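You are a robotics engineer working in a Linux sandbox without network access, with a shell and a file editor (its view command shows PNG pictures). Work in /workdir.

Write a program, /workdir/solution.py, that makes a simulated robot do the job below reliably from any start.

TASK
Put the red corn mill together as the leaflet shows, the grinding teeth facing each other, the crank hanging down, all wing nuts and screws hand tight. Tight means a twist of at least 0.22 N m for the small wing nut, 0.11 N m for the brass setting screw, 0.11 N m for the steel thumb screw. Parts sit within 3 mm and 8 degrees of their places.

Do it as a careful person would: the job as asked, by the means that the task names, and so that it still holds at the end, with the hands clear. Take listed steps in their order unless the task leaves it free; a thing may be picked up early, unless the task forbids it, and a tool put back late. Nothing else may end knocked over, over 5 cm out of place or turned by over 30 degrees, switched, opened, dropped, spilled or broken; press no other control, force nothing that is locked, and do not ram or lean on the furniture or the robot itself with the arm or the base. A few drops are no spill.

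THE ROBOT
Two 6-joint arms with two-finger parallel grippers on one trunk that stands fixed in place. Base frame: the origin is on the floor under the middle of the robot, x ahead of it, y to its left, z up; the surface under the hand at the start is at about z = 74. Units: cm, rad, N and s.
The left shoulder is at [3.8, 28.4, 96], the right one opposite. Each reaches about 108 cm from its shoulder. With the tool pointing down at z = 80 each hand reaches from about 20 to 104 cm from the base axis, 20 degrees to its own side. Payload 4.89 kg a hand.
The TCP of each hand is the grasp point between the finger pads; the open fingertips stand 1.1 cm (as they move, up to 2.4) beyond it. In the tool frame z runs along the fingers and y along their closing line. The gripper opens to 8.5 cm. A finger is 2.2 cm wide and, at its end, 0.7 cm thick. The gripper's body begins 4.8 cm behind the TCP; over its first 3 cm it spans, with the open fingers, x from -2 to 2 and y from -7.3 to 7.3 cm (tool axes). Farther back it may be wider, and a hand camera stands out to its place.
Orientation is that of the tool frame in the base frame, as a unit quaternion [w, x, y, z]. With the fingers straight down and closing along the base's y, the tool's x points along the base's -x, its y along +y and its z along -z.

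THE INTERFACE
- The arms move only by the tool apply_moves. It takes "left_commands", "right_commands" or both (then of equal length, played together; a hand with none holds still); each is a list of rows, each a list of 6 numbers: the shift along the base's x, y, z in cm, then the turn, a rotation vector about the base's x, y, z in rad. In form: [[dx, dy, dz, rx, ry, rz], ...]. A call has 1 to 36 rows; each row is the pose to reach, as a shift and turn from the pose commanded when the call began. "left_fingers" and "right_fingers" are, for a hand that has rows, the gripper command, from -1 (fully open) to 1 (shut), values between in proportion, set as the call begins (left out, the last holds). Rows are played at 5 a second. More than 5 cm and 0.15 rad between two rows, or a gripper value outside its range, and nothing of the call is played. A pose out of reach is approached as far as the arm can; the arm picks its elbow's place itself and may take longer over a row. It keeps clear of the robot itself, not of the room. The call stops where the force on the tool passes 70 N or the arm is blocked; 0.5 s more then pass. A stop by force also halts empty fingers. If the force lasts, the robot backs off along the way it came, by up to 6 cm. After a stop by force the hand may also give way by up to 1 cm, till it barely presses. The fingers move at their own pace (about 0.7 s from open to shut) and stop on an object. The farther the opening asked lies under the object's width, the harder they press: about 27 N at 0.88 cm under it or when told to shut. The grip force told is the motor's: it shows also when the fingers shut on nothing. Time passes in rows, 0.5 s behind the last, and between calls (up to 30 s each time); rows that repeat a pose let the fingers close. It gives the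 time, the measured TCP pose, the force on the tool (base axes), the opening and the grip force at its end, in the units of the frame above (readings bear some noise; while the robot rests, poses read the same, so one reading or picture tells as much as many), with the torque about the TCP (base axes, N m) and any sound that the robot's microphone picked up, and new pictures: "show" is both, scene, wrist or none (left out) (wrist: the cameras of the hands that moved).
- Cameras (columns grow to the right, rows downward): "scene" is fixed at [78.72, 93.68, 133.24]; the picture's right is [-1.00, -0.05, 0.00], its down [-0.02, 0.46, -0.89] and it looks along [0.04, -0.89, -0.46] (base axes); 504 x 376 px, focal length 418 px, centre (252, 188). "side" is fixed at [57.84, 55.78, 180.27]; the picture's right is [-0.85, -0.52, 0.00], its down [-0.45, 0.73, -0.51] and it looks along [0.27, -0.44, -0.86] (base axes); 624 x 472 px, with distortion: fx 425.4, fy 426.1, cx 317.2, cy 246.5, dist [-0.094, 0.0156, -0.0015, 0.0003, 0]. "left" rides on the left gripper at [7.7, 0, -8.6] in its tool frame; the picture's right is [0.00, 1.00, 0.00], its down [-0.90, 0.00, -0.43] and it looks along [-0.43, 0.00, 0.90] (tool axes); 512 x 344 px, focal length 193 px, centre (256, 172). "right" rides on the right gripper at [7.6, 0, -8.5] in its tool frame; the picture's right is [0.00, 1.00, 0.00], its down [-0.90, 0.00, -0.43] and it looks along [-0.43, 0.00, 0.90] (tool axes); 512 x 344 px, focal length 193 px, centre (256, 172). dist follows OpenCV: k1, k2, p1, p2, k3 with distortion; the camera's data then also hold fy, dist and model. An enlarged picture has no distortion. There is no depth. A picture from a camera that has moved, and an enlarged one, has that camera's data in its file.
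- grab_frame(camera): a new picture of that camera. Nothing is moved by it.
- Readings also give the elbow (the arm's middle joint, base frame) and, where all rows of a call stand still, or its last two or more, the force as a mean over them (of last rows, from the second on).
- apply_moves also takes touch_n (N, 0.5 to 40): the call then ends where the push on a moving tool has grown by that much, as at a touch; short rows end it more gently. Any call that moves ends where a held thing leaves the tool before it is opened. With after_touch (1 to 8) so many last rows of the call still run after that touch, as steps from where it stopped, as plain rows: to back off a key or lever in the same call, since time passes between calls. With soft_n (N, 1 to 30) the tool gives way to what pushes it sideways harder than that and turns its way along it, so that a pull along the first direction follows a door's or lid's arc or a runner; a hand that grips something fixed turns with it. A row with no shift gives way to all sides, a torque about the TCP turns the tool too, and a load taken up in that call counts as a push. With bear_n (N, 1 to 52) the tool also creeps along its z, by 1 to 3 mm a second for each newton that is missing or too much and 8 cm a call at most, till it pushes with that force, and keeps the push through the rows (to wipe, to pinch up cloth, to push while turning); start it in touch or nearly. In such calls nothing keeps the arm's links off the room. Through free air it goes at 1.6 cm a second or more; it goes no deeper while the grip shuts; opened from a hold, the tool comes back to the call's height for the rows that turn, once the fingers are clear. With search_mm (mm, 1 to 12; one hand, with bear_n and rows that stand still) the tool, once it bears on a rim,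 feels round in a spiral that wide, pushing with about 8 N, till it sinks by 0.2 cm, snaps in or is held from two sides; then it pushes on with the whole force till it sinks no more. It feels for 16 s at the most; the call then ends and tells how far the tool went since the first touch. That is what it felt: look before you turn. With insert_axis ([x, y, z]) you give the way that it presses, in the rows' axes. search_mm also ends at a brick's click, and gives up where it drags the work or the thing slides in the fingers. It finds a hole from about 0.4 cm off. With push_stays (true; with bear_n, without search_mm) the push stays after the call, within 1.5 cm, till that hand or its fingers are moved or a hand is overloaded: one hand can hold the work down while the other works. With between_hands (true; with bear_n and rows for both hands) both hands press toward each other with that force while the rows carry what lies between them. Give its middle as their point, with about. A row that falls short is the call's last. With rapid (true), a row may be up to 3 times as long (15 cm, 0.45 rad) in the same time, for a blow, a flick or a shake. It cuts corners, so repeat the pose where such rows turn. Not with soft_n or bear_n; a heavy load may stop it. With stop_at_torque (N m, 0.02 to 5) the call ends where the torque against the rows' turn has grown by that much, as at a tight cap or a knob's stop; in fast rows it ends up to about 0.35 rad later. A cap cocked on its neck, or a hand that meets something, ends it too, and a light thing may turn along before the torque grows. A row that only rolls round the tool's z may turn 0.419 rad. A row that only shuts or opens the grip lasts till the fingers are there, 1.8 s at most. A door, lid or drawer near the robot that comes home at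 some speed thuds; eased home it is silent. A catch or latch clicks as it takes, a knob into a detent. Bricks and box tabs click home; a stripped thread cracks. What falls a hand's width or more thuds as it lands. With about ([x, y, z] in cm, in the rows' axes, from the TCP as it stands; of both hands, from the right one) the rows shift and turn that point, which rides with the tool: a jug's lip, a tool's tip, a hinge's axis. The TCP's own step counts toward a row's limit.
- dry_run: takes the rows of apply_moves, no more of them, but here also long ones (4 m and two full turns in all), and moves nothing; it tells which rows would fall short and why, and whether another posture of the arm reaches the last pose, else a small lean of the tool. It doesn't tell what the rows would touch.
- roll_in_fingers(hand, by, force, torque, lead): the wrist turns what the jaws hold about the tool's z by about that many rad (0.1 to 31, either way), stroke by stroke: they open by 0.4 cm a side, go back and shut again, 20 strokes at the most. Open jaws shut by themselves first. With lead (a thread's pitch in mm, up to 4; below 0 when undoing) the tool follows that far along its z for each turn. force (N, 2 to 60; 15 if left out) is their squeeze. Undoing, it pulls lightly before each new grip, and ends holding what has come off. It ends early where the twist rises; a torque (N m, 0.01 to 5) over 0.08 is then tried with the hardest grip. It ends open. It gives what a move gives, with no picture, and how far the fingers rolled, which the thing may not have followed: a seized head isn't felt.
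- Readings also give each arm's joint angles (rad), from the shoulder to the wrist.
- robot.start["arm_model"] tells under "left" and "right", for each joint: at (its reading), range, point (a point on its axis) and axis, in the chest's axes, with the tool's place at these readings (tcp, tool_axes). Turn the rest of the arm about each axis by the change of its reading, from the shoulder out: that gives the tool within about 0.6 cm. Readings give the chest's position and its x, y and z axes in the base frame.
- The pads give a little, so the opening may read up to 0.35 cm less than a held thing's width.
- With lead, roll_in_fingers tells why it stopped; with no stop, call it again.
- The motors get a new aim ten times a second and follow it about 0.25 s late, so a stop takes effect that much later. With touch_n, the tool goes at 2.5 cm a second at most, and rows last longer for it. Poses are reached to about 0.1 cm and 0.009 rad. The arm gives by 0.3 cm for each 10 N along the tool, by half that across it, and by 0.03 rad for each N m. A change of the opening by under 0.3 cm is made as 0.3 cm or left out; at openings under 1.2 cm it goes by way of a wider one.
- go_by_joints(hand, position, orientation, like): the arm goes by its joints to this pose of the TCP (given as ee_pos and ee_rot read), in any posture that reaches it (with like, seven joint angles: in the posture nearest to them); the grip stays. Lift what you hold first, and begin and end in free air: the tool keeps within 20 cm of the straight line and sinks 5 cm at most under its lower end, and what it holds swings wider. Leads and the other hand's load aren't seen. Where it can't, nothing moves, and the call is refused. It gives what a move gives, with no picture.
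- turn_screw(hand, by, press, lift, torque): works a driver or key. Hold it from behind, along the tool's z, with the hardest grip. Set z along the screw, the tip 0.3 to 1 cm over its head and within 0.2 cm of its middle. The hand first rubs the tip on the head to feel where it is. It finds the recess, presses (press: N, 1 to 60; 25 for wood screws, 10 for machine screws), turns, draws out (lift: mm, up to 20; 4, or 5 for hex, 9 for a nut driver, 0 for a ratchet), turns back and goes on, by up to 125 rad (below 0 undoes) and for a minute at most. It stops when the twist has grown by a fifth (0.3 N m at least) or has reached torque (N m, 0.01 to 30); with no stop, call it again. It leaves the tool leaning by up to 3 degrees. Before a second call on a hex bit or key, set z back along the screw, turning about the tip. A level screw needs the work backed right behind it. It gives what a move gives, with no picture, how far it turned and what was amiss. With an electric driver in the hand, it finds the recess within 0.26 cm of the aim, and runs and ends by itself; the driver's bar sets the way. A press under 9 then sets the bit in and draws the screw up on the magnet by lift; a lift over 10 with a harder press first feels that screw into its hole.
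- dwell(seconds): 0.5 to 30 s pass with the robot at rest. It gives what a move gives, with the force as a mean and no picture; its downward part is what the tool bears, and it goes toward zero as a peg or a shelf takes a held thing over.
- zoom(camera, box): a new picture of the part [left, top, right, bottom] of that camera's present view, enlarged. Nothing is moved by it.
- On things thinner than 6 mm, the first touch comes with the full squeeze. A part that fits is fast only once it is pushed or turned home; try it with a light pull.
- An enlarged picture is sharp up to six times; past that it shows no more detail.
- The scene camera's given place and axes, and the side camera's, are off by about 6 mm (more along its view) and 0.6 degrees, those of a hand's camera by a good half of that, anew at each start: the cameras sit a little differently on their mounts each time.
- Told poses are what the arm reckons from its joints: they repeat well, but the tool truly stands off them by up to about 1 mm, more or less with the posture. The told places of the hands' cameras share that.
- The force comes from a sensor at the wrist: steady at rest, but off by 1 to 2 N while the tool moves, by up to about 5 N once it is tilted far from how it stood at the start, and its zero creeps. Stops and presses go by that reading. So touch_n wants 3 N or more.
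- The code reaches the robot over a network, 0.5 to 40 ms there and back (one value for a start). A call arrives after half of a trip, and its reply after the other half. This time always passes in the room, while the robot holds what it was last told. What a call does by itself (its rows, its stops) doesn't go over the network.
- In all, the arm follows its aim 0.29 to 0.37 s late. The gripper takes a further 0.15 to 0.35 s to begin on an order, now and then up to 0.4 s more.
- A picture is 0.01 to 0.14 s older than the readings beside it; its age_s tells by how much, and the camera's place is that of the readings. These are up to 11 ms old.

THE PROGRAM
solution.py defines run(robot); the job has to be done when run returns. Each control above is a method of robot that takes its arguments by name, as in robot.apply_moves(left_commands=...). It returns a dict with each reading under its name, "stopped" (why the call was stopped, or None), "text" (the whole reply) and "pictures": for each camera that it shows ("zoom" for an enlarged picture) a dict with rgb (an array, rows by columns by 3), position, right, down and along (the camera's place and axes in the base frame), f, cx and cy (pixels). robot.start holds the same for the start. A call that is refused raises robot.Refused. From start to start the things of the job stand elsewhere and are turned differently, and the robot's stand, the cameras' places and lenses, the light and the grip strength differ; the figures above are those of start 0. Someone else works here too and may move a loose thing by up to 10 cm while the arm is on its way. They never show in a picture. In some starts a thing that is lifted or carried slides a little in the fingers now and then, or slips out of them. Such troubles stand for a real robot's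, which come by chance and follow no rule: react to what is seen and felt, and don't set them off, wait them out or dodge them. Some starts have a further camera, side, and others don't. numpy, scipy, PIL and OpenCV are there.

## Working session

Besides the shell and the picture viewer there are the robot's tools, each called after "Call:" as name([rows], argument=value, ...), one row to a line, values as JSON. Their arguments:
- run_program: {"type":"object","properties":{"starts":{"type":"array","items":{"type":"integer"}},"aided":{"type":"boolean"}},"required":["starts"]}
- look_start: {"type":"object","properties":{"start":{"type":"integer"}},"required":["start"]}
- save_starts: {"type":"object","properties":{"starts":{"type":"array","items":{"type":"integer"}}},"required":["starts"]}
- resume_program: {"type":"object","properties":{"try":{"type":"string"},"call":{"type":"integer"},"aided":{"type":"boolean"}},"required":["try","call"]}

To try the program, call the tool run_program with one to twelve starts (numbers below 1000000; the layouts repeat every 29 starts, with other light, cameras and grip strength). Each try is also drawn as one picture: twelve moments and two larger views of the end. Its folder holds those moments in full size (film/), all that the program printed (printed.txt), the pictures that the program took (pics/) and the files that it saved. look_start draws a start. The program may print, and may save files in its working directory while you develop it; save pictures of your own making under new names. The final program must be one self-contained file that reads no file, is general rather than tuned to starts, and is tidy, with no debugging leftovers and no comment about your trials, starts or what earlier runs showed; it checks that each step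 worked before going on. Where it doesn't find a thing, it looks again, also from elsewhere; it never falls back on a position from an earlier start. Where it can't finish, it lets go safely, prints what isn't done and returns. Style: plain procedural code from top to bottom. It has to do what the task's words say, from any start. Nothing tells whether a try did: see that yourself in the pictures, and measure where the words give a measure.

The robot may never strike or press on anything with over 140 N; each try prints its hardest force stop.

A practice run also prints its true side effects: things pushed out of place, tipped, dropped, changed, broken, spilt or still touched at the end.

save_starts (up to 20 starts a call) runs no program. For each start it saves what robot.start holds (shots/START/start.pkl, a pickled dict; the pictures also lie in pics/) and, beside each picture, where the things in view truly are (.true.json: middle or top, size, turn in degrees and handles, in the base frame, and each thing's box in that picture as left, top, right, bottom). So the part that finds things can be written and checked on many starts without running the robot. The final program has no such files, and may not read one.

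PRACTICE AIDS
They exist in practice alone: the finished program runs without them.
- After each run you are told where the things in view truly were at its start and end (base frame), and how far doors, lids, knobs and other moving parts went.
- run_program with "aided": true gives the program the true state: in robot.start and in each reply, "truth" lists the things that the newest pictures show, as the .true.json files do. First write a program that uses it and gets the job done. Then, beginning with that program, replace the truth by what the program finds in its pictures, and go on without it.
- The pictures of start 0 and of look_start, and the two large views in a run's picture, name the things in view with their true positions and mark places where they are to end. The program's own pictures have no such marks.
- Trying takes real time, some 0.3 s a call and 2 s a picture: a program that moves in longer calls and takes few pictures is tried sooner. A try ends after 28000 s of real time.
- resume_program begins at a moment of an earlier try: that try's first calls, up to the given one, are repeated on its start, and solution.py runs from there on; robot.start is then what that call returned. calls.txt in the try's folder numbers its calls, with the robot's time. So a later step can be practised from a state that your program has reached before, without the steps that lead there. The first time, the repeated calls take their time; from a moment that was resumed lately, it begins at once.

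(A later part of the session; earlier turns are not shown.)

Call:
resume_program(try="012_start0", call=199, aided=true)

```text
start 0: the program ran to its end; ended at 545 s after 108 calls; force stops 0; side effects: pm nut is still touched; picture: runs/014_start0/film.png
truly, at the start (base frame, cm): notched grinding ring middle [80.5, 34.9, 79.0], turned 90.0 degrees; feed auger middle [70.2, 27.4, 77.8], turned 0.0 degrees; hubbed grinding disc middle [80.5, 28.6, 79.1], turned 90.0 degrees; brass thrust thimble middle [78.0, -6.7, 75.8], turned -76.0 degrees; bridge yoke middle [84.0, 20.2, 76.1], turned 91.0 degrees; brass shaft collar middle [74.9, -12.8, 75.4], turned -56.0 degrees; mill crank middle [73.2, -27.7, 75.4], turned -76.0 degrees; arched plate guard middle [70.5, 5.0, 77.6], turned -90.0 degrees; funnel hopper middle [69.1, -45.0, 79.4], turned -95.0 degrees; wooden hopper cover middle [101.1, -34.1, 76.0], turned -60.0 degrees; small wing nut middle [87.0, 27.2, 75.9], turned -93.0 degrees; small wing nut middle [90.9, 31.3, 75.9], turned -108.0 degrees; brass setting screw middle [91.5, 24.2, 77.2], turned -90.0 degrees; steel thumb screw middle [70.5, -14.5, 77.2], turned -90.0 degrees
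truly, at the end (base frame, cm): notched grinding ring middle [85.5, -0.1, 90.4], turned 4.0 degrees; feed auger middle [85.5, -6.6, 90.4], turned 175.0 degrees; hubbed grinding disc middle [85.6, 1.4, 90.4], turned 176.0 degrees; brass thrust thimble middle [85.5, 3.3, 90.4], turned 0.0 degrees; bridge yoke middle [85.5, 5.0, 90.4], turned -3.0 degrees; brass shaft collar middle [74.9, -12.8, 75.4], turned -56.0 degrees; mill crank middle [73.2, -27.7, 75.4], turned -76.0 degrees; arched plate guard middle [70.5, 5.0, 77.6], turned -90.0 degrees; funnel hopper middle [69.1, -45.0, 79.4], turned -95.0 degrees; wooden hopper cover middle [101.1, -34.1, 76.0], turned -60.0 degrees; small wing nut middle [79.9, 6.2, 90.5], turned 180.0 degrees; small wing nut middle [90.9, 31.3, 75.9], turned -108.0 degrees; brass setting screw middle [91.5, 24.2, 77.2], turned -90.0 degrees; steel thumb screw middle [70.5, -14.5, 77.2], turned -90.0 degrees; corn mill leaflet middle [112.0, 26.9, 87.3], turned -108.0 degrees
0.   0.5 -0. ] [0.003 0.011 0.002] moved [-0.   -0.05 -0.  ] 0.012 found [0.85] [568]
1 [(-0.3, -0.138), (-3.1, -0.124), (5.5, -0.12), (4.0, -0.108)] [0.003 0.373 0.003] -1.189 0.45
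2 [(-0.3, -0.105), (-0.1, -0.131), (3.4, -0.111), (2.6, -0.138)] [-0.007  0.323  0.003] -1.201 0.45
  #241 fit mill  moved [-0.03  0.01 -0.01] 0.000 found [0.84] [569]
  #241 fit first wing nut off seat [-0.01  0.42 -0.  ] [0.004 0.014 0.001] moved [-0.01 -0.03 -0.  ] 0.014 found [0.85] [569]
3 [(-0.7, -0.133), (0.4, -0.093), (3.2, -0.1), (3.6, -0.156)] [-0.027  0.273  0.003] -1.166 0.45
4 [(0.1, -0.136), (-2.3, -0.114), (5.6, -0.113), (3.8, -0.129)] [ 0.003  0.223 -0.007] -1.168 0.45
  #256 fit mill  moved [-0.03  0.01 -0.01] 0.000 found [0.91] [570]
  #256 fit first wing nut off seat [-0.   0.3 -0. ] [0.003 0.004 0.   ] moved [-0.   -0.05 -0.  ] 0.004 found [0.86] [570]
5 [(-0.9, -0.113), (-0.2, -0.121), (5.8, -0.12), (4.4, -0.129)] [-0.037  0.183 -0.007] -1.187 0.45
6 [(-0.1, -0.101), (-0.7, -0.103), (4.6, -0.125), (2.5, -0.131)] [0.003 0.123 0.003] -1.164 0.45
  #271 fit mill  moved [-0.03  0.   -0.01] 0.000 found [0.85] [571]
  #271 fit first wing nut off seat [-0.    0.22 -0.  ] [0.003 0.014 0.   ] moved [-0.   -0.03 -0.  ] 0.014 found [0.87] [571]
7 [(-1.8, -0.133), (-3.1, -0.136), (-1.4, -0.105), (0.7, -0.119)] [-0.057  0.073 -0.007] -1.211 0.45
8 [(-1.0, -0.135), (-0.8, -0.115), (4.9, -0.094), (4.0, -0.128)] [-0.037  0.003 -0.017] -1.143 0.45
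  #286 fit mill  moved [-0.02  0.01 -0.01] 0.000 found [0.87] [572]
  #286 fit first wing nut off seat [-0.    0.11 -0.  ] [0.003 0.008 0.001] moved [-0.   -0.04 -0.  ] 0.009 found [0.79] [572]
9 [(0.2, -0.123), (-3.5, -0.144), (4.0, -0.103), (5.5, -0.138)] [-0.027 -0.037 -0.017] -1.124 0.45
10 [(-0.0, -0.135), (-2.3, -0.135), (4.1, -0.126), (4.8, -0.12)] [-0.037 -0.097  0.003] -1.157 0.45
  #301 fit mill  moved [-0.03  0.   -0.01] 0.000 found [0.84] [573]
  #301 fit first wing nut off seat [-0.    0.02 -0.  ] [-0.001  0.004 -0.001] moved [-0.   -0.03 -0.  ] 0.004 found [0.86] [573]
  #307 t=545 l p [79.87  8.87 90.57] F [2.1, -0.3, 3.7] T [0.28, 0.2, -0.31] w 0.45 23.8 | stopped in row 6 (left hand): the torque grew by the amount asked; the commanded pose is now the measured one
stopped in row 6 (left hand): the torque grew by the amount asked; the commanded pose is now the measured one
11 [(-0.9, -0.117), (-1.5, -0.122), (4.4, -0.115), (0.2, -0.193)] [-0.057 -0.137 -0.017] -1.192 0.45
== saved nut_stop at call 307 t=544.6 cpu=4
```

```bash
cd /workdir && ls && wc -l src/*.py && cat mk.sh && cat src/a_math.py src/b_solid.py
```

```text
__pycache__
body.pkl
body2.pkl
e1.py
f1.py
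f2.py
f3.py
f4.py
f5.py
f6.py
f7.py
f8.py
kin.py
lib0.py
mk.sh
mont.py
off.py
ol.py
p.sh
pics
runs
shapefit.py
shots
solution.py
src
start0
t1.py
t2.py
v
x0.py
x1.py
   75 src/a_math.py
  128 src/b_old.py
  132 src/b_solid.py
  125 src/c_things.py
  204 src/d_arm.py
  177 src/e_see.py
   39 src/f_grips.py
  119 src/g_handle.py
   99 src/y_dev.py
 1098 total
#!/bin/bash
cd /workdir
cat src/a_math.py src/b_solid.py src/c_things.py src/d_arm.py src/e_see.py $(ls src/[f-x]_*.py 2>/dev/null) src/y_dev.py "$@" > solution.py
python3 -m py_compile solution.py
import cv2
import numpy as np
from scipy.spatial import cKDTree
from scipy.spatial.transform import Rotation

X, Y, Z = np.eye(3)


# ---------------------------------------------------------------- poses (4 x 4 matrices, cm)

def vec(*values):
    return np.array(values, float)


def unit(v):
    v = np.asarray(v, float)
    return v / np.maximum(np.linalg.norm(v, axis=-1, keepdims=True), 1e-12)


def pose(place=(0, 0, 0), turn=(0, 0, 0)):
    T = np.eye(4)
    T[:3, :3] = cv2.Rodrigues(vec(*turn))[0]
    T[:3, 3] = place
    return T


def shift(x=0.0, y=0.0, z=0.0):
    return pose((x, y, z))


def spin(axis, angle):
    return pose(turn=np.asarray(axis, float) * angle)


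def aim(place, z, x):
    """The pose at a place with its z along one direction and its x toward another."""
    z = unit(z)
    x = unit(x - z * np.dot(x, z))
    T = np.eye(4)
    T[:3] = np.c_[x, np.cross(z, x), z, place]
    return T


def inv(T):
    return np.linalg.inv(T)


def apply(T, points):
    return np.asarray(points, float) @ T[:3, :3].T + T[:3, 3]


def turn_of(T):
    return Rotation.from_matrix(T[:3, :3]).as_rotvec()


def moved(T, offset):
    """T shifted by an offset given in the outer frame."""
    return pose(offset) @ T


def distance(a, b):
    return float(np.linalg.norm(a[:3, 3] - b[:3, 3]))


def angle(a, b):
    return float(np.linalg.norm(turn_of(inv(a) @ b)))


def between(a, b, share):
    """The pose that share of the way from a to b."""
    T = a @ pose(turn=turn_of(inv(a) @ b) * share)
    T[:3, 3] = a[:3, 3] + (b - a)[:3, 3] * share
    return T



# ---------------------------------------------------------------- solids and their outlines

def loft(outlines, heights, axis):
    """A solid through flat outlines that are stacked along axis 0, 1 or 2."""
    rings = np.array([np.c_[o, np.full(len(o), h)] for o, h in zip(outlines, heights)])
    return rings[..., [[2, 0, 1], [0, 2, 1], [0, 1, 2]][axis]]


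def lathe(axis, *profile, sides=32):
    """A turned solid from (radius, height) pairs; a negative radius is half the side of a square."""
    a = np.arange(sides) * 2 * np.pi / sides
    circle = np.c_[np.cos(a), np.sin(a)]
    square = circle / np.abs(circle).max(1, keepdims=True)
    return loft([circle * r if r >= 0 else square * -r for r, _ in profile], [h for _, h in profile], axis)


def rod(axis, radius, low, high, sides=32):
    return lathe(axis, (0, low), (radius, low), (radius, high), (0, high), sides=sides)


def prism(axis, outline, low, high):
    outline = np.asarray(outline, float)
    middle = np.broadcast_to(outline.mean(0), outline.shape)
    return loft([middle, outline, outline, middle], [low, low, high, high], axis)


def block(x, y, z):
    return prism(2, [(x[0], y[0]), (x[1], y[0]), (x[1], y[1]), (x[0], y[1])], *z)


def mirrored(solid, axis=0):
    return [solid, solid * np.where(np.arange(3) == axis, -1, 1)]


def shape(*solids):
    """Triangles, edges with the normals of the two faces that meet there, and points all over the surface."""
    triangles, edges = [], []
    for s in solids:
        n = np.roll(s, -1, 1)
        triangles += [np.stack([s[:-1], n[:-1], n[1:]], 2), np.stack([s[:-1], n[1:], s[1:]], 2)]
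        normal = unit(np.cross(n[1:] - s[:-1], s[1:] - n[:-1]))
        padded = np.concatenate([normal[-1:], normal, normal[:1]])
        first = 0 if np.allclose(s[0], s[-1]) else 1
        edges += [np.stack([s, n, padded[:-1], padded[1:]], 2)[first:-1],
                  np.stack([s[:-1], s[1:], np.roll(normal, 1, 1), normal], 2)]
    triangles = np.concatenate([t.reshape(-1, 3, 3) for t in triangles])
    edges = np.concatenate([e.reshape(-1, 4, 3) for e in edges])
    area = np.linalg.norm(np.cross(triangles[:, 1] - triangles[:, 0], triangles[:, 2] - triangles[:, 0]), axis=1)
    chance = np.random.default_rng(0)
    picked = triangles[chance.choice(len(area), int(area.sum() * 6), p=area / area.sum())]
    points = np.r_[triangles.reshape(-1, 3), (picked * chance.dirichlet([0.5] * 3, len(picked))[..., None]).sum(1)]
    points = points[np.unique(np.round(points / 0.45), axis=0, return_index=True)[1]]
    return {"triangles": triangles[area > 1e-6], "edges": edges, "points": points}


def pixels(picture, points):
    """Pixel places of points given in the camera's frame."""
    return points[..., :2] / np.maximum(points[..., 2:], 0.5) * picture["f"] + picture["centre"]


def hidden(points, triangles, slack=0.06):
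    """Which points (camera frame) lie behind one of the triangles."""
    a, b, c = triangles[triangles[:, :, 2].max(1) > 0].transpose(1, 0, 2)
    planes = np.stack([np.cross(b, c), np.cross(c, a), np.cross(a, b)])
    volume = (a * planes[0]).sum(1)
    planes = (planes / np.where(np.abs(volume) < 1e-9, 1e-9, volume)[:, None]).astype(np.float32)
    rays = points.astype(np.float32)
    u, v, w = rays @ planes[0].T, rays @ planes[1].T, rays @ planes[2].T
    behind = u + v + w > 1 + slack / np.linalg.norm(points, axis=1)[:, None]
    return ((u > 0) & (v > 0) & (w > 0) & behind).any(1)


def outline(picture, form, seen, blockers=(), gap=4.0):
    """Points on the edges of a shape that show in a picture, and the edges' directions (shape's frame).

    seen is the shape's pose in the camera's frame; blockers are (shape, seen) pairs that may hide it."""
    a, b, n1, n2 = form["edges"].transpose(1, 0, 2)
    sight = unit((a + b) / 2 - inv(seen)[:3, 3])
    rim = (n1 * sight).sum(1) * (n2 * sight).sum(1) < 0
    sharp = np.abs((n1 * n2).sum(1)) < 0.8
    span = np.linalg.norm(pixels(picture, apply(seen, b)) - pixels(picture, apply(seen, a)), axis=1)
    ends = np.cumsum(np.minimum(span, 600) * (rim | sharp))
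    marks = np.arange(gap / 2, ends[-1], gap)
    k = np.searchsorted(ends, marks)
    share = (ends[k] - marks) / np.minimum(span[k], 600)
    points = a[k] + share[:, None] * (b - a)[k]
    q = apply(seen, points)
    at = pixels(picture, q)
    keep = (q[:, 2] > 1) & (at > 3).all(1) & (at < vec(*picture["image"].shape[1::-1]) - 4).all(1)
    normal = unit(np.cross(sight[k], (b - a)[k])) @ seen[:3, :3].T * 0.004
    if keep.any():
        solid = np.concatenate([apply(T, f["triangles"]) for f, T in [(form, seen), *blockers]])
        corners = pixels(picture, solid)
        solid = solid[(corners.max(1) > at[keep].min(0)).all(1) & (corners.min(1) < at[keep].max(0)).all(1)
                      & (solid[..., 2].min(1) < q[:, 2].max())]
        keep[keep] = ~(hidden((q + normal)[keep], solid) & hidden((q - normal)[keep], solid))
    return points[keep], unit(b - a)[k][keep]


def edge_frames(picture, seen, points, directions):
    """Pixel places of outline points and the unit normals of the outline there."""
    at = pixels(picture, apply(seen, points))
    along = unit(pixels(picture, apply(seen, points + 0.01 * directions)) - at)
    return at, along[:, ::-1] * (1, -1)


def edge_offsets(picture, at, normal, reach):
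    """How far along each normal the likeliest colour edge lies (pixels), and how strong it is."""
    n = int(np.ceil(reach)) + 2
    steps = np.arange(-n, n + 1.0)
    grid = (at[:, None, None] + steps[:, None, None] * normal[:, None, None]
            + np.arange(-2.0, 3)[:, None] * (normal[:, ::-1] * (1, -1))[:, None, None])
    grid = grid.reshape(len(at), -1, 2).astype(np.float32)
    colour = cv2.remap(picture["image"], grid, None, cv2.INTER_LINEAR, borderMode=cv2.BORDER_REPLICATE)
    colour = colour.reshape(len(at), len(steps), 5, 3).mean(2)
    g = np.linalg.norm(colour[:, 2:] - colour[:, :-2], axis=2)
    left, mid, right = g[:, :-2], g[:, 1:-1], g[:, 2:]
    merit = (mid >= left) * (mid > right) * mid / (mid + 8) * np.exp(-(steps[2:-2] / reach) ** 2)
    rows, best = np.arange(len(at)), merit.argmax(1)
    left, mid, right = left[rows, best], mid[rows, best], right[rows, best]
    fine = np.clip(0.5 * (right - left) / np.maximum(2 * mid - left - right, 1e-6), -0.5, 0.5)
    return steps[2:-2][best] + fine, mid * (merit.max(1) > 0)


def prepared(raw):
    """A picture in Lab colours, with its lens data."""
    lab = cv2.cvtColor(np.asarray(raw["rgb"], np.float32) / 255, cv2.COLOR_RGB2Lab)
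    image = cv2.GaussianBlur(lab * np.float32([1, 1.2, 1.2]), (0, 0), 0.9)
    return {"image": image, "f": float(raw["f"]), "centre": vec(raw["cx"], raw["cy"]) - 0.5}
```

```bash
cd /workdir && cat src/c_things.py src/d_arm.py
```

```text
# ---------------------------------------------------------------- the mill's parts, each in its own frame

def body_solids():
    """The origin is on the mill's axis in the spigot's face; y points out of the front and z up."""
    return [lathe(1, (0, -9), (2.04, -9), (2.04, -0.16), (2.2, 0), (2.3, 0), (2.4, -0.1), (2.4, -0.8), (3.09, -0.8),
                  (3.09, -1.41), (2.69, -1.41), (2.69, -10.8), (1.5, -12), (1.29, -13.6), (0.87, -13.6),
                  (0.87, -11.6), (0, -11.6)),
            lathe(2, (2.7, 0), (2.7, 5.19), (2.27, 5.19), (2.27, 1.8), (0, 1.8)) + (0, -6.3, 0),
            *mirrored(block((2.6, 6.35), (-1.94, -1.02), (-0.856, 0.856))),
            *mirrored(lathe(1, (0, -1.02), (0.743, -1.02), (0.743, 4), (0.3, 4), (0.3, 5.57), (0.22, 5.65), (0, 5.65),
                            sides=24) + (5.6, 0, 0)),
            prism(2, [(-0.35, -0.8), (0.35, -0.8), (0.35, -0.16), (0.2, 0), (-0.2, 0), (-0.35, -0.16)], 2.3, 2.71),
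            lathe(2, (-0.59, 2.5), (-0.59, 4), (-0.41, 4), (-0.41, 5.45), (-0.28, 5.8), (0, 5.8), sides=8)
            + (0, -2.31, 0),
            rod(2, 1.5, -10, -2.3) + (0, -6.3, 0),
            block((-4.75, 4.75), (-11.21, -1.39), (-15.5, -14.63))]


def ring_solids():
    a = np.linspace(0.193, 2 * np.pi - 0.193, 34)
    circle = np.c_[np.sin(a), np.cos(a)]
    bore, mouth = (np.r_[[(0.47, 2.81)], circle * r, [(-0.47, 2.81)]] for r in (2.45, 2.55))
    rim = np.r_[[(0.05, 1)], circle, [(-0.05, 1)]] * 4.09
    return [loft([mouth, rim, rim, bore, bore, mouth], [0, 0, 0.69, 0.69, 0.1, 0], 1)]


def auger_solids():
    turns = np.linspace(0, 4.25, 103)[:, None]
    radius, side = vec(1.11, 1.99, 1.99, 1.11), vec(-0.31, -0.2, 0.2, 0.31)
    flights = np.stack([radius * np.sin(2 * np.pi * turns), -9.7 + 2.15 * turns + side,
                        radius * np.cos(2 * np.pi * turns)], -1)
    return [flights, lathe(1, (0, -17.35), (-0.32, -17.35), (-0.563, -16.75), (-0.563, -14.55), (0.8, -14.55),
                           (0.8, -11.32), (1.11, -11.32), (1.99, -10.43), (1.99, -10.13), (1.21, -10.13),
                           (1.21, -0.34), (1.99, -0.34), (1.99, 0), (-0.804, 0), (-0.804, 1.56), (-0.52, 2.12),
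                           (0.5, 2.12), (0.5, 3.34), (0.4, 3.44), (0, 3.44))]


def guard_solids():
    a = np.linspace(-1.048, 1.048, 9)[:, None]
    radius, side = vec(4.49, 4.8, 4.8, 4.49), vec(1.19, 1.19, 3.8, 3.8)
    arch = np.stack([radius * np.sin(a), side + 0 * a, radius * np.cos(a) - 4], -1)
    first, last = (np.broadcast_to(end.mean(0), (1, 4, 3)) for end in arch[[0, -1]])
    return [np.concatenate([first, arch, last]),
            lathe(2, (-0.418, 0), (-0.754, 0), (-0.754, 1.6), (-0.418, 1.6), (-0.418, 0), sides=8),
            block((-0.59, 0.59), (0.754, 1.21), (0.62, 1.15)), block((-0.49, 0.49), (1.21, 3.58), (0.78, 2.96))]


def screw_solids(half_head, shank, collar):
    head = half_head + [(-x, z) for x, z in half_head[::-1]]
    return [lathe(2, (0, 0), (shank, 0), (shank, 1.9), (collar, 1.9), (collar, 2.2), (0, 2.2), sides=24),
            prism(1, head, -0.28, 0.28)]


NUT = shape(lathe(2, (0.32, 0), (0.84, 0), (0.7, 1), (0.32, 1), (0.32, 0), sides=24),
            *mirrored(prism(1, [(0.5, 0.05), (1.7, 0.8), (1.7, 1.7), (1.19, 1.9), (0.5, 0.98)], -0.227, 0.227)))
SOCKET = shape(rod(2, 1.1, -0.2, 1.8))
SHAPES = {
    "mill": shape(*body_solids()),
    "ring": shape(*ring_solids()),
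    "auger": shape(*auger_solids()),
    "disc": shape(lathe(1, (-0.83, 0), (4.09, 0), (4.09, 0.69), (1.59, 0.69), (1.59, 2.02), (-0.83, 2.02), (-0.83, 0))),
    "thimble": shape(lathe(2, (0, 0), (1, 0), (1, 1.5), (0.78, 1.62), (0, 1.62))),
    "yoke": shape(lathe(1, (0.4, -0.51), (1.08, -0.51), (1.08, 0.9), (0.4, 0.9), (0.4, -0.51)),
                  *mirrored(lathe(1, (0.49, -0.5), (1.09, -0.5), (1.09, 0.5), (0.49, 0.5), (0.49, -0.5)) + (5.6, 0, 0)),
                  *mirrored(block((0.8, 4.8), (-0.454, 0.454), (-0.7, 0.7)))),
    "first wing nut": NUT,
    "second wing nut": NUT,
    "setting screw": shape(*screw_solids([(0.69, 2.13), (2, 2.65), (2, 3.62), (1.5, 4)], 0.4, 0.7)),
    "collar": shape(lathe(2, (0.827, 0), (1.39, 0), (1.39, 0.9), (0.9, 0.9), (0.827, 0.82), (0.827, 0))),
    "crank": shape(lathe(1, (-0.585, -1.1), (1.4, -1.1), (1.4, 1.1), (-0.585, 1.1), (-0.585, -1.1)),
                   lathe(2, (0.785, 1), (0.785, 2.19), (0.3, 2.19), (0.3, 1), sides=24),
                   prism(1, [(-0.89, -1), (0.89, -1), (0.62, -12.7), (-0.62, -12.7)], -0.4, 0.4),
                   lathe(1, (0, -0.4), (1.1, -0.4), (1.41, -0.9), (1.41, -7.5), (0.9, -7.92), (0, -7.92), sides=24)
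                   + (0, 0, -12)),
    "thumb screw": shape(*screw_solids([(0.58, 2.07), (1.4, 2.62), (1.4, 3.62), (0.9, 4)], 0.3, 0.65)),
    "guard": shape(*guard_solids()),
    "hopper": shape(lathe(2, (1.77, 0), (2.16, 0), (2.16, 1.75), (2.69, 1.75), (6.25, 9.3), (6.14, 10.76),
                          (5.83, 10.76), (5.83, 9.3), (1.77, 1.75), (1.77, 0))),
    "cover": shape(lathe(2, (0, 0), (5.45, 0), (5.45, 0.76), (6.5, 0.76), (6.5, 1.5), (1.25, 1.7), (1.25, 3.8),
                         (0.96, 4.1), (0, 4.1))),
    "board": shape(block((-19.85, 5.95), (-17.65, 8.1), (-16.5, -15.5)),
                   lathe(2, (4.2, -14.63), (2.2, -13), (1.5, -10)) + (0, -6.3, 0)),
    "backdrop": shape(prism(1, [(10, -16.5), (10.2, -16.5), (25.2, 11), (25, 11)], -3, 55)),
    "ring holder": shape(block((-3.05, 3.05), (-0.7, -0.05), (-4.1, -2.3)),
                         block((-3.05, 3.05), (0.85, 1.45), (-4.1, -2.3))),
    "disc holder": shape(block((-3.05, 3.05), (-0.7, -0.1), (-4.1, -2.35)),
                         block((-3.05, 3.05), (0.8, 1.45), (-4.1, -2.35)),
                         block((-14.4, 14), (-11.95, 11.3), (-5.1, -4.1)),
                         *[block((x, x + 2), (y, y + 0.7), (-4.1, -3.1)) for x in (-0.25, 5.3) for y in (-8.7, -6.8)],
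                         *[rod(2, 0.25, -4.1, -3.5, sides=8) + (11, y, 0) for y in (2.6, 8.45)]),
    "auger holder": shape(*[s for y in ((-9.85, -8.7), (-1.95, -0.65))
                            for s in mirrored(block((1.7, 2.8), y, (-2.8, -1.1)))]),
    "guard holder": shape(block((-0.6, 0.6), (-0.6, 0.6), (-2.05, 0))),
    "setting screw holder": SOCKET,
    "thumb screw holder": SOCKET,
}

FORWARD, BACKWARD = spin(X, -np.pi / 2), spin(X, np.pi / 2)
SEATS = {  # in the mill's frame and in the leaflet's order
    "ring": shift(y=-0.8),
    "auger": shift(y=-0.03),
    "disc": shift(y=0.12),
    "thimble": shift(y=2.15) @ FORWARD,
    "yoke": shift(y=4.5),
    "first wing nut": shift(-5.6, 5) @ FORWARD,
    "second wing nut": shift(5.6, 5) @ FORWARD,
    "setting screw": shift(y=3.77) @ FORWARD,
    "collar": shift(y=-13.6) @ BACKWARD,
    "crank": shift(y=-15.65),
    "thumb screw": shift(0, -15.65, 0.56),
    "guard": shift(0, -2.31, 4),
    "hopper": shift(0, -6.3, 3.44),
    "cover": shift(0, -6.3, 13.44),
}

link = {}       # the robot
readings = {}   # its latest readings
where = {}      # the poses of the things that have been found, in the base frame
hands = {"left": {"lens": shift(), "load": None}, "right": {"lens": shift(), "load": None}}


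class Setback(Exception):
    """A step did not go as it should."""


# ---------------------------------------------------------------- the arms' geometry and the room around them

SHOULDER = vec(6, 42, 0)
UPPER_ARM, FOREARM, WRIST = 42.5, 39.2, (13.4, 10, 24.2)
JOINT_RANGE = np.array([(-2.9, 2.9), (-1.6, 1.9), (0.15, 2.8), (-1.1, 4.7), (0, 2.9), (-2.93, 2.93)])
MIRROR = {"left": np.eye(4), "right": np.diag(vec(1, -1, 1, 1))}


def call(control, **arguments):
    reply = getattr(link["robot"], control)(**arguments)
    readings.update(reply)
    return reply


def tool(hand):
    w, x, y, z = readings[hand + "_ee_rot"]
    return pose(readings[hand + "_ee_pos"], Rotation.from_quat([x, y, z, w]).as_rotvec())


def joints(hand):
    return np.delete(vec(*readings[hand + "_joint angles"]), 2)


def width(hand):
    return readings[hand + "_gripper_width"]


def shoulder(hand):
    return pose(link["robot"].start["chest position"]) @ MIRROR[hand] @ pose(SHOULDER)


def posture(hand, q):
    """The tool's pose for six joint angles, and the places of the joints from the elbow on."""
    elbow = shoulder(hand) @ spin(Z, -q[0]) @ spin(Y, q[1]) @ shift(z=UPPER_ARM)
    first = elbow @ spin(Y, q[2]) @ shift(z=FOREARM) @ spin(Y, -q[3])
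    second = first @ shift(y=-WRIST[0])
    third = second @ shift(x=WRIST[1]) @ spin(X, q[4] - np.pi / 2) @ spin(Y, np.pi) @ spin(Z, -q[5])
    return third @ shift(z=WRIST[2]) @ MIRROR[hand], np.array([T[:3, 3] for T in (elbow, first, second, third)])


def reach(hand, target):
    """The joint angles that take the tool to a pose with the elbow up, or None."""
    T = inv(shoulder(hand)) @ target @ MIRROR[hand] @ shift(z=-WRIST[2])
    swing = np.arctan2(T[1, 3], T[0, 3]) + np.arcsin(min(1, WRIST[0] / np.hypot(T[0, 3], T[1, 3])))
    T = spin(Z, -swing) @ T
    pitch = np.arctan2(-T[0, 2], -T[2, 2])
    x, z = T[0, 3] - WRIST[1] * np.cos(pitch), T[2, 3] + WRIST[1] * np.sin(pitch)
    bend = np.arccos(np.clip((x * x + z * z - UPPER_ARM ** 2 - FOREARM ** 2) / (2 * UPPER_ARM * FOREARM), -1, 1))
    lift = np.arctan2(x, z) - np.arctan2(FOREARM * np.sin(bend), UPPER_ARM + FOREARM * np.cos(bend))
    q = vec(-swing, lift, bend, lift + bend - pitch, np.arccos(np.clip(-T[1, 2], -1, 1)), np.arctan2(-T[1, 0], T[1, 1]))
    return q if ((q >= JOINT_RANGE[:, 0]) & (q <= JOINT_RANGE[:, 1])).all() else None


def fingertip(opening):
    """How far the fingertips stand beyond the TCP."""
    return np.sqrt(5.75 ** 2 - (opening / 2 - 0.55) ** 2) - 3.3


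def gripper_boxes(opening):
    """Boxes round one finger, the gripper's body and its camera, as x, y and z ranges in the tool's frame."""
    y, tip = opening / 2, fingertip(opening)
    return np.array([((-1.1, 1.1), (y, y + 0.7), (tip - 0.8, tip)),
                     ((-1.1, 1.1), (y, y + 1.35), (tip - 3.7, tip - 0.8)),
                     ((-1.95, 1.95), (y, y + 1.5), (-8, tip - 3.7)),
                     ((-1.35, 1.35), (y, y + 3.2), (-8, tip - 3.9)),
                     ((-1.35, 1.35), (0, y / 2 + 4.8), (-8, -4.3)),
                     ((-1.35, 1.35), (0, 6.8), (-10.3, -6)),
                     ((-1.95, 1.95), (0, 3.7), (-8, -4.8)),
                     ((-3.3, 3.3), (0, 3.75), (-12, -7.9)),
                     ((-5.4, 0), (0, 2), (-12, -8.2)),
                     ((0, 9.6), (0, 1.5), (-11.5, -8.2))])


def arm_balls(T, places):
    """Centres and radii of balls that fill an arm from the elbow to the gripper's base."""
    ends = np.r_[places, [apply(T, (0, 0, -15))]]
    centres = np.concatenate([np.linspace(a, b, n) for a, b, n in zip(ends, ends[1:], (10, 4, 4, 4))])
    return np.r_[centres, [apply(T, (0, 0, -12))]], np.r_[np.full(19, 5.6), 4.8, 4.2, 4.0, 3.9]


def other(hand):
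    return "right" if hand == "left" else "left"


def surroundings(hand, without=()):
    """What a hand has to keep clear of: points on all things, and balls that fill the other arm."""
    held = [h["load"] for h in hands.values()]
    points = [apply(T, SHAPES[name]["points"]) for name, T in where.items() if name not in (*held, *without)]
    T, places = posture(other(hand), joints(other(hand)))
    centres, radii = arm_balls(T, places)
    centres = np.r_[centres, apply(T, [(0, 0, -1), (0, 3, -6), (0, -3, -6), (7.5, 0, -10)])]
    return cKDTree(np.concatenate(points or [np.zeros((1, 3))])), centres, np.r_[radii, 6, 5, 5, 3.5]


def clearance(hand, q, opening, around, load=None):
    """The least gap between an arm, with the points of its load (tool frame), and its surroundings."""
    tree, others, other_radii = around
    T, places = posture(hand, q)
    centres, radii = arm_balls(T, places)
    boxes = gripper_boxes(opening)
    near = np.r_[tree.data[tree.query_ball_point(apply(T, (1, 0, -5)), 14)], others]
    near = apply(inv(T), near)
    near[:, 1] = np.abs(near[:, 1])
    outside = np.maximum(boxes[..., 0] - near[:, None], near[:, None] - boxes[..., 1])
    gaps = (np.linalg.norm(np.maximum(outside, 0), axis=2) + np.minimum(outside.max(2), 0)).min(1)
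    gaps[-len(others):] -= other_radii + 2
    up = T[2, :3]
    lowest = T[2, 3] + min((boxes * (up * (1, side, 1))[:, None]).min(2).sum(1).min() for side in (1, -1))
    gap = min(gaps.min(), lowest - link["table"], (tree.query(centres)[0] - radii).min() - 0.5,
              (centres[:, 2] - radii).min() - link["table"] - 0.5,
              (np.linalg.norm(centres[:, None] - others, axis=2) - radii[:, None] - other_radii).min() - 2)
    if load is not None:
        points = apply(T, load)
        gap = min(gap, tree.query(points, distance_upper_bound=5)[0].min() - 0.2, points[:, 2].min() - link["table"])
    return min(gap, 4)


def load_points(hand):
    name = hands[hand]["load"]
    return apply(hands[hand]["grip"], SHAPES[name]["points"][::2]) if name else None


# ---------------------------------------------------------------- moving

def play(hand, poses, **options):
    """Plays tool poses as the rows of one call, and keeps track of the pose that is commanded."""
    start = hands[hand]["goal"]
    rows = [np.r_[(T - start)[:3, 3], turn_of(T @ inv(start))].tolist() for T in poses]
    reply = call("apply_moves", **{hand + "_commands": rows}, **options)
    goal = tool(hand) if reply["stopped"] else poses[-1]
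    if "row's line" in (reply["stopped"] or ""):
        line = [between(a, b, share) for a, b in zip([start, *poses], poses) for share in np.linspace(0, 1, 12)]
        goal = min(line, key=lambda T: distance(T, tool(hand)) + 10 * angle(T, tool(hand)))
    hands[hand]["goal"] = goal
    return reply["stopped"]


def glide(hand, path, speed=3.0, rate=0.11, **options):
    """Moves through tool poses with a gentle start and end; speed and rate are per row. Tells what stopped it."""
    path = [hands[hand]["goal"], *path]
    costs = [max(distance(a, b) / speed, angle(a, b) / rate, 1e-6) for a, b in zip(path, path[1:])]
    marks = np.r_[0, np.cumsum(costs)]
    pieces = int(np.ceil(marks[-1] / 24))
    count = np.arange(int(np.ceil(marks[-1] / pieces)) + 2)
    steps = np.cumsum(np.minimum(1, np.minimum(count + 1, len(count) - count) / 3))
    for piece in range(pieces):
        at = np.interp((piece + steps / steps[-1]) * marks[-1] / pieces, marks, np.arange(len(path)))
        index = np.minimum(at.astype(int), len(path) - 2)
        stopped = play(hand, [between(path[k], path[k + 1], a - k) for k, a in zip(index, at)], **options)
        if stopped:
            return stopped
    return None


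def go(hand, *path, **options):
    """A move that is not meant to touch anything."""
    stopped = glide(hand, path, **options)
    if not stopped and (distance(tool(hand), path[-1]) > 0.4 or angle(tool(hand), path[-1]) > 0.04):
        print("  again", hand, (tool(hand) - path[-1])[:3, 3], angle(tool(hand), path[-1]))
        call("dwell", seconds=0.5)
        hands[hand]["goal"] = tool(hand)
        stopped = glide(hand, path[-1:], **options)
    if stopped or distance(tool(hand), path[-1]) > 1:
        hands[hand]["goal"] = tool(hand)
        raise Setback(f"the {hand} hand did not get there ({stopped or 'it fell short'})")


def joint_path(corners):
    path = []
    for a, b in zip(corners, corners[1:]):
        path += list(np.linspace(a, b, int((np.abs(b - a) * (80, 70, 45, 25, 25, 10)).max() / 1.5) + 2)[1:])
    return path


def travel(hand, target):
    """Goes to a tool pose by the shortest of several ways that keeps clear of everything."""
    first, last = joints(hand), reach(hand, target)
    if last is None:
        raise Setback(f"the {hand} hand cannot reach that pose")
    around, load = surroundings(hand), load_points(hand)

    def gap(q):
        return clearance(hand, q, width(hand), around, load)

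    def detours(T):
        offsets = [(0, 0, 4), (-3, 0, 9), (-8, 0, 16), (-20, 0, 24), -6 * T[:3, 2], 4 * Z - 12 * T[:3, 2]]
        found = [reach(hand, moved(T, offset)) for offset in offsets]
        return [[]] + [[q] for q in found if q is not None]

    ways = [joint_path([first, *a, *b, last]) for a in detours(tool(hand)) for b in detours(target)]
    first_gap, last_gap = gap(first), gap(last)
    for margin in (2, 0.8):
        for way in sorted(ways, key=len):
            steps = np.arange(1, len(way) + 1)
            need = np.minimum(margin, np.minimum(first_gap + 0.15 * steps, last_gap + 0.15 * steps[::-1]) - 0.3)
            if all(gap(way[k]) >= need[k] for k in np.argsort(steps % 6, kind="stable")):
                return go(hand, *[posture(hand, q)[0] for q in way], speed=3.0 if load is not None else 4.5, rate=0.13)
    raise Setback(f"there is no free way for the {hand} hand")


def set_fingers(hand, opening):
    play(hand, [hands[hand]["goal"]], **{hand + "_fingers": float(np.clip(1 - opening / 4.25, -1, 1))})
```

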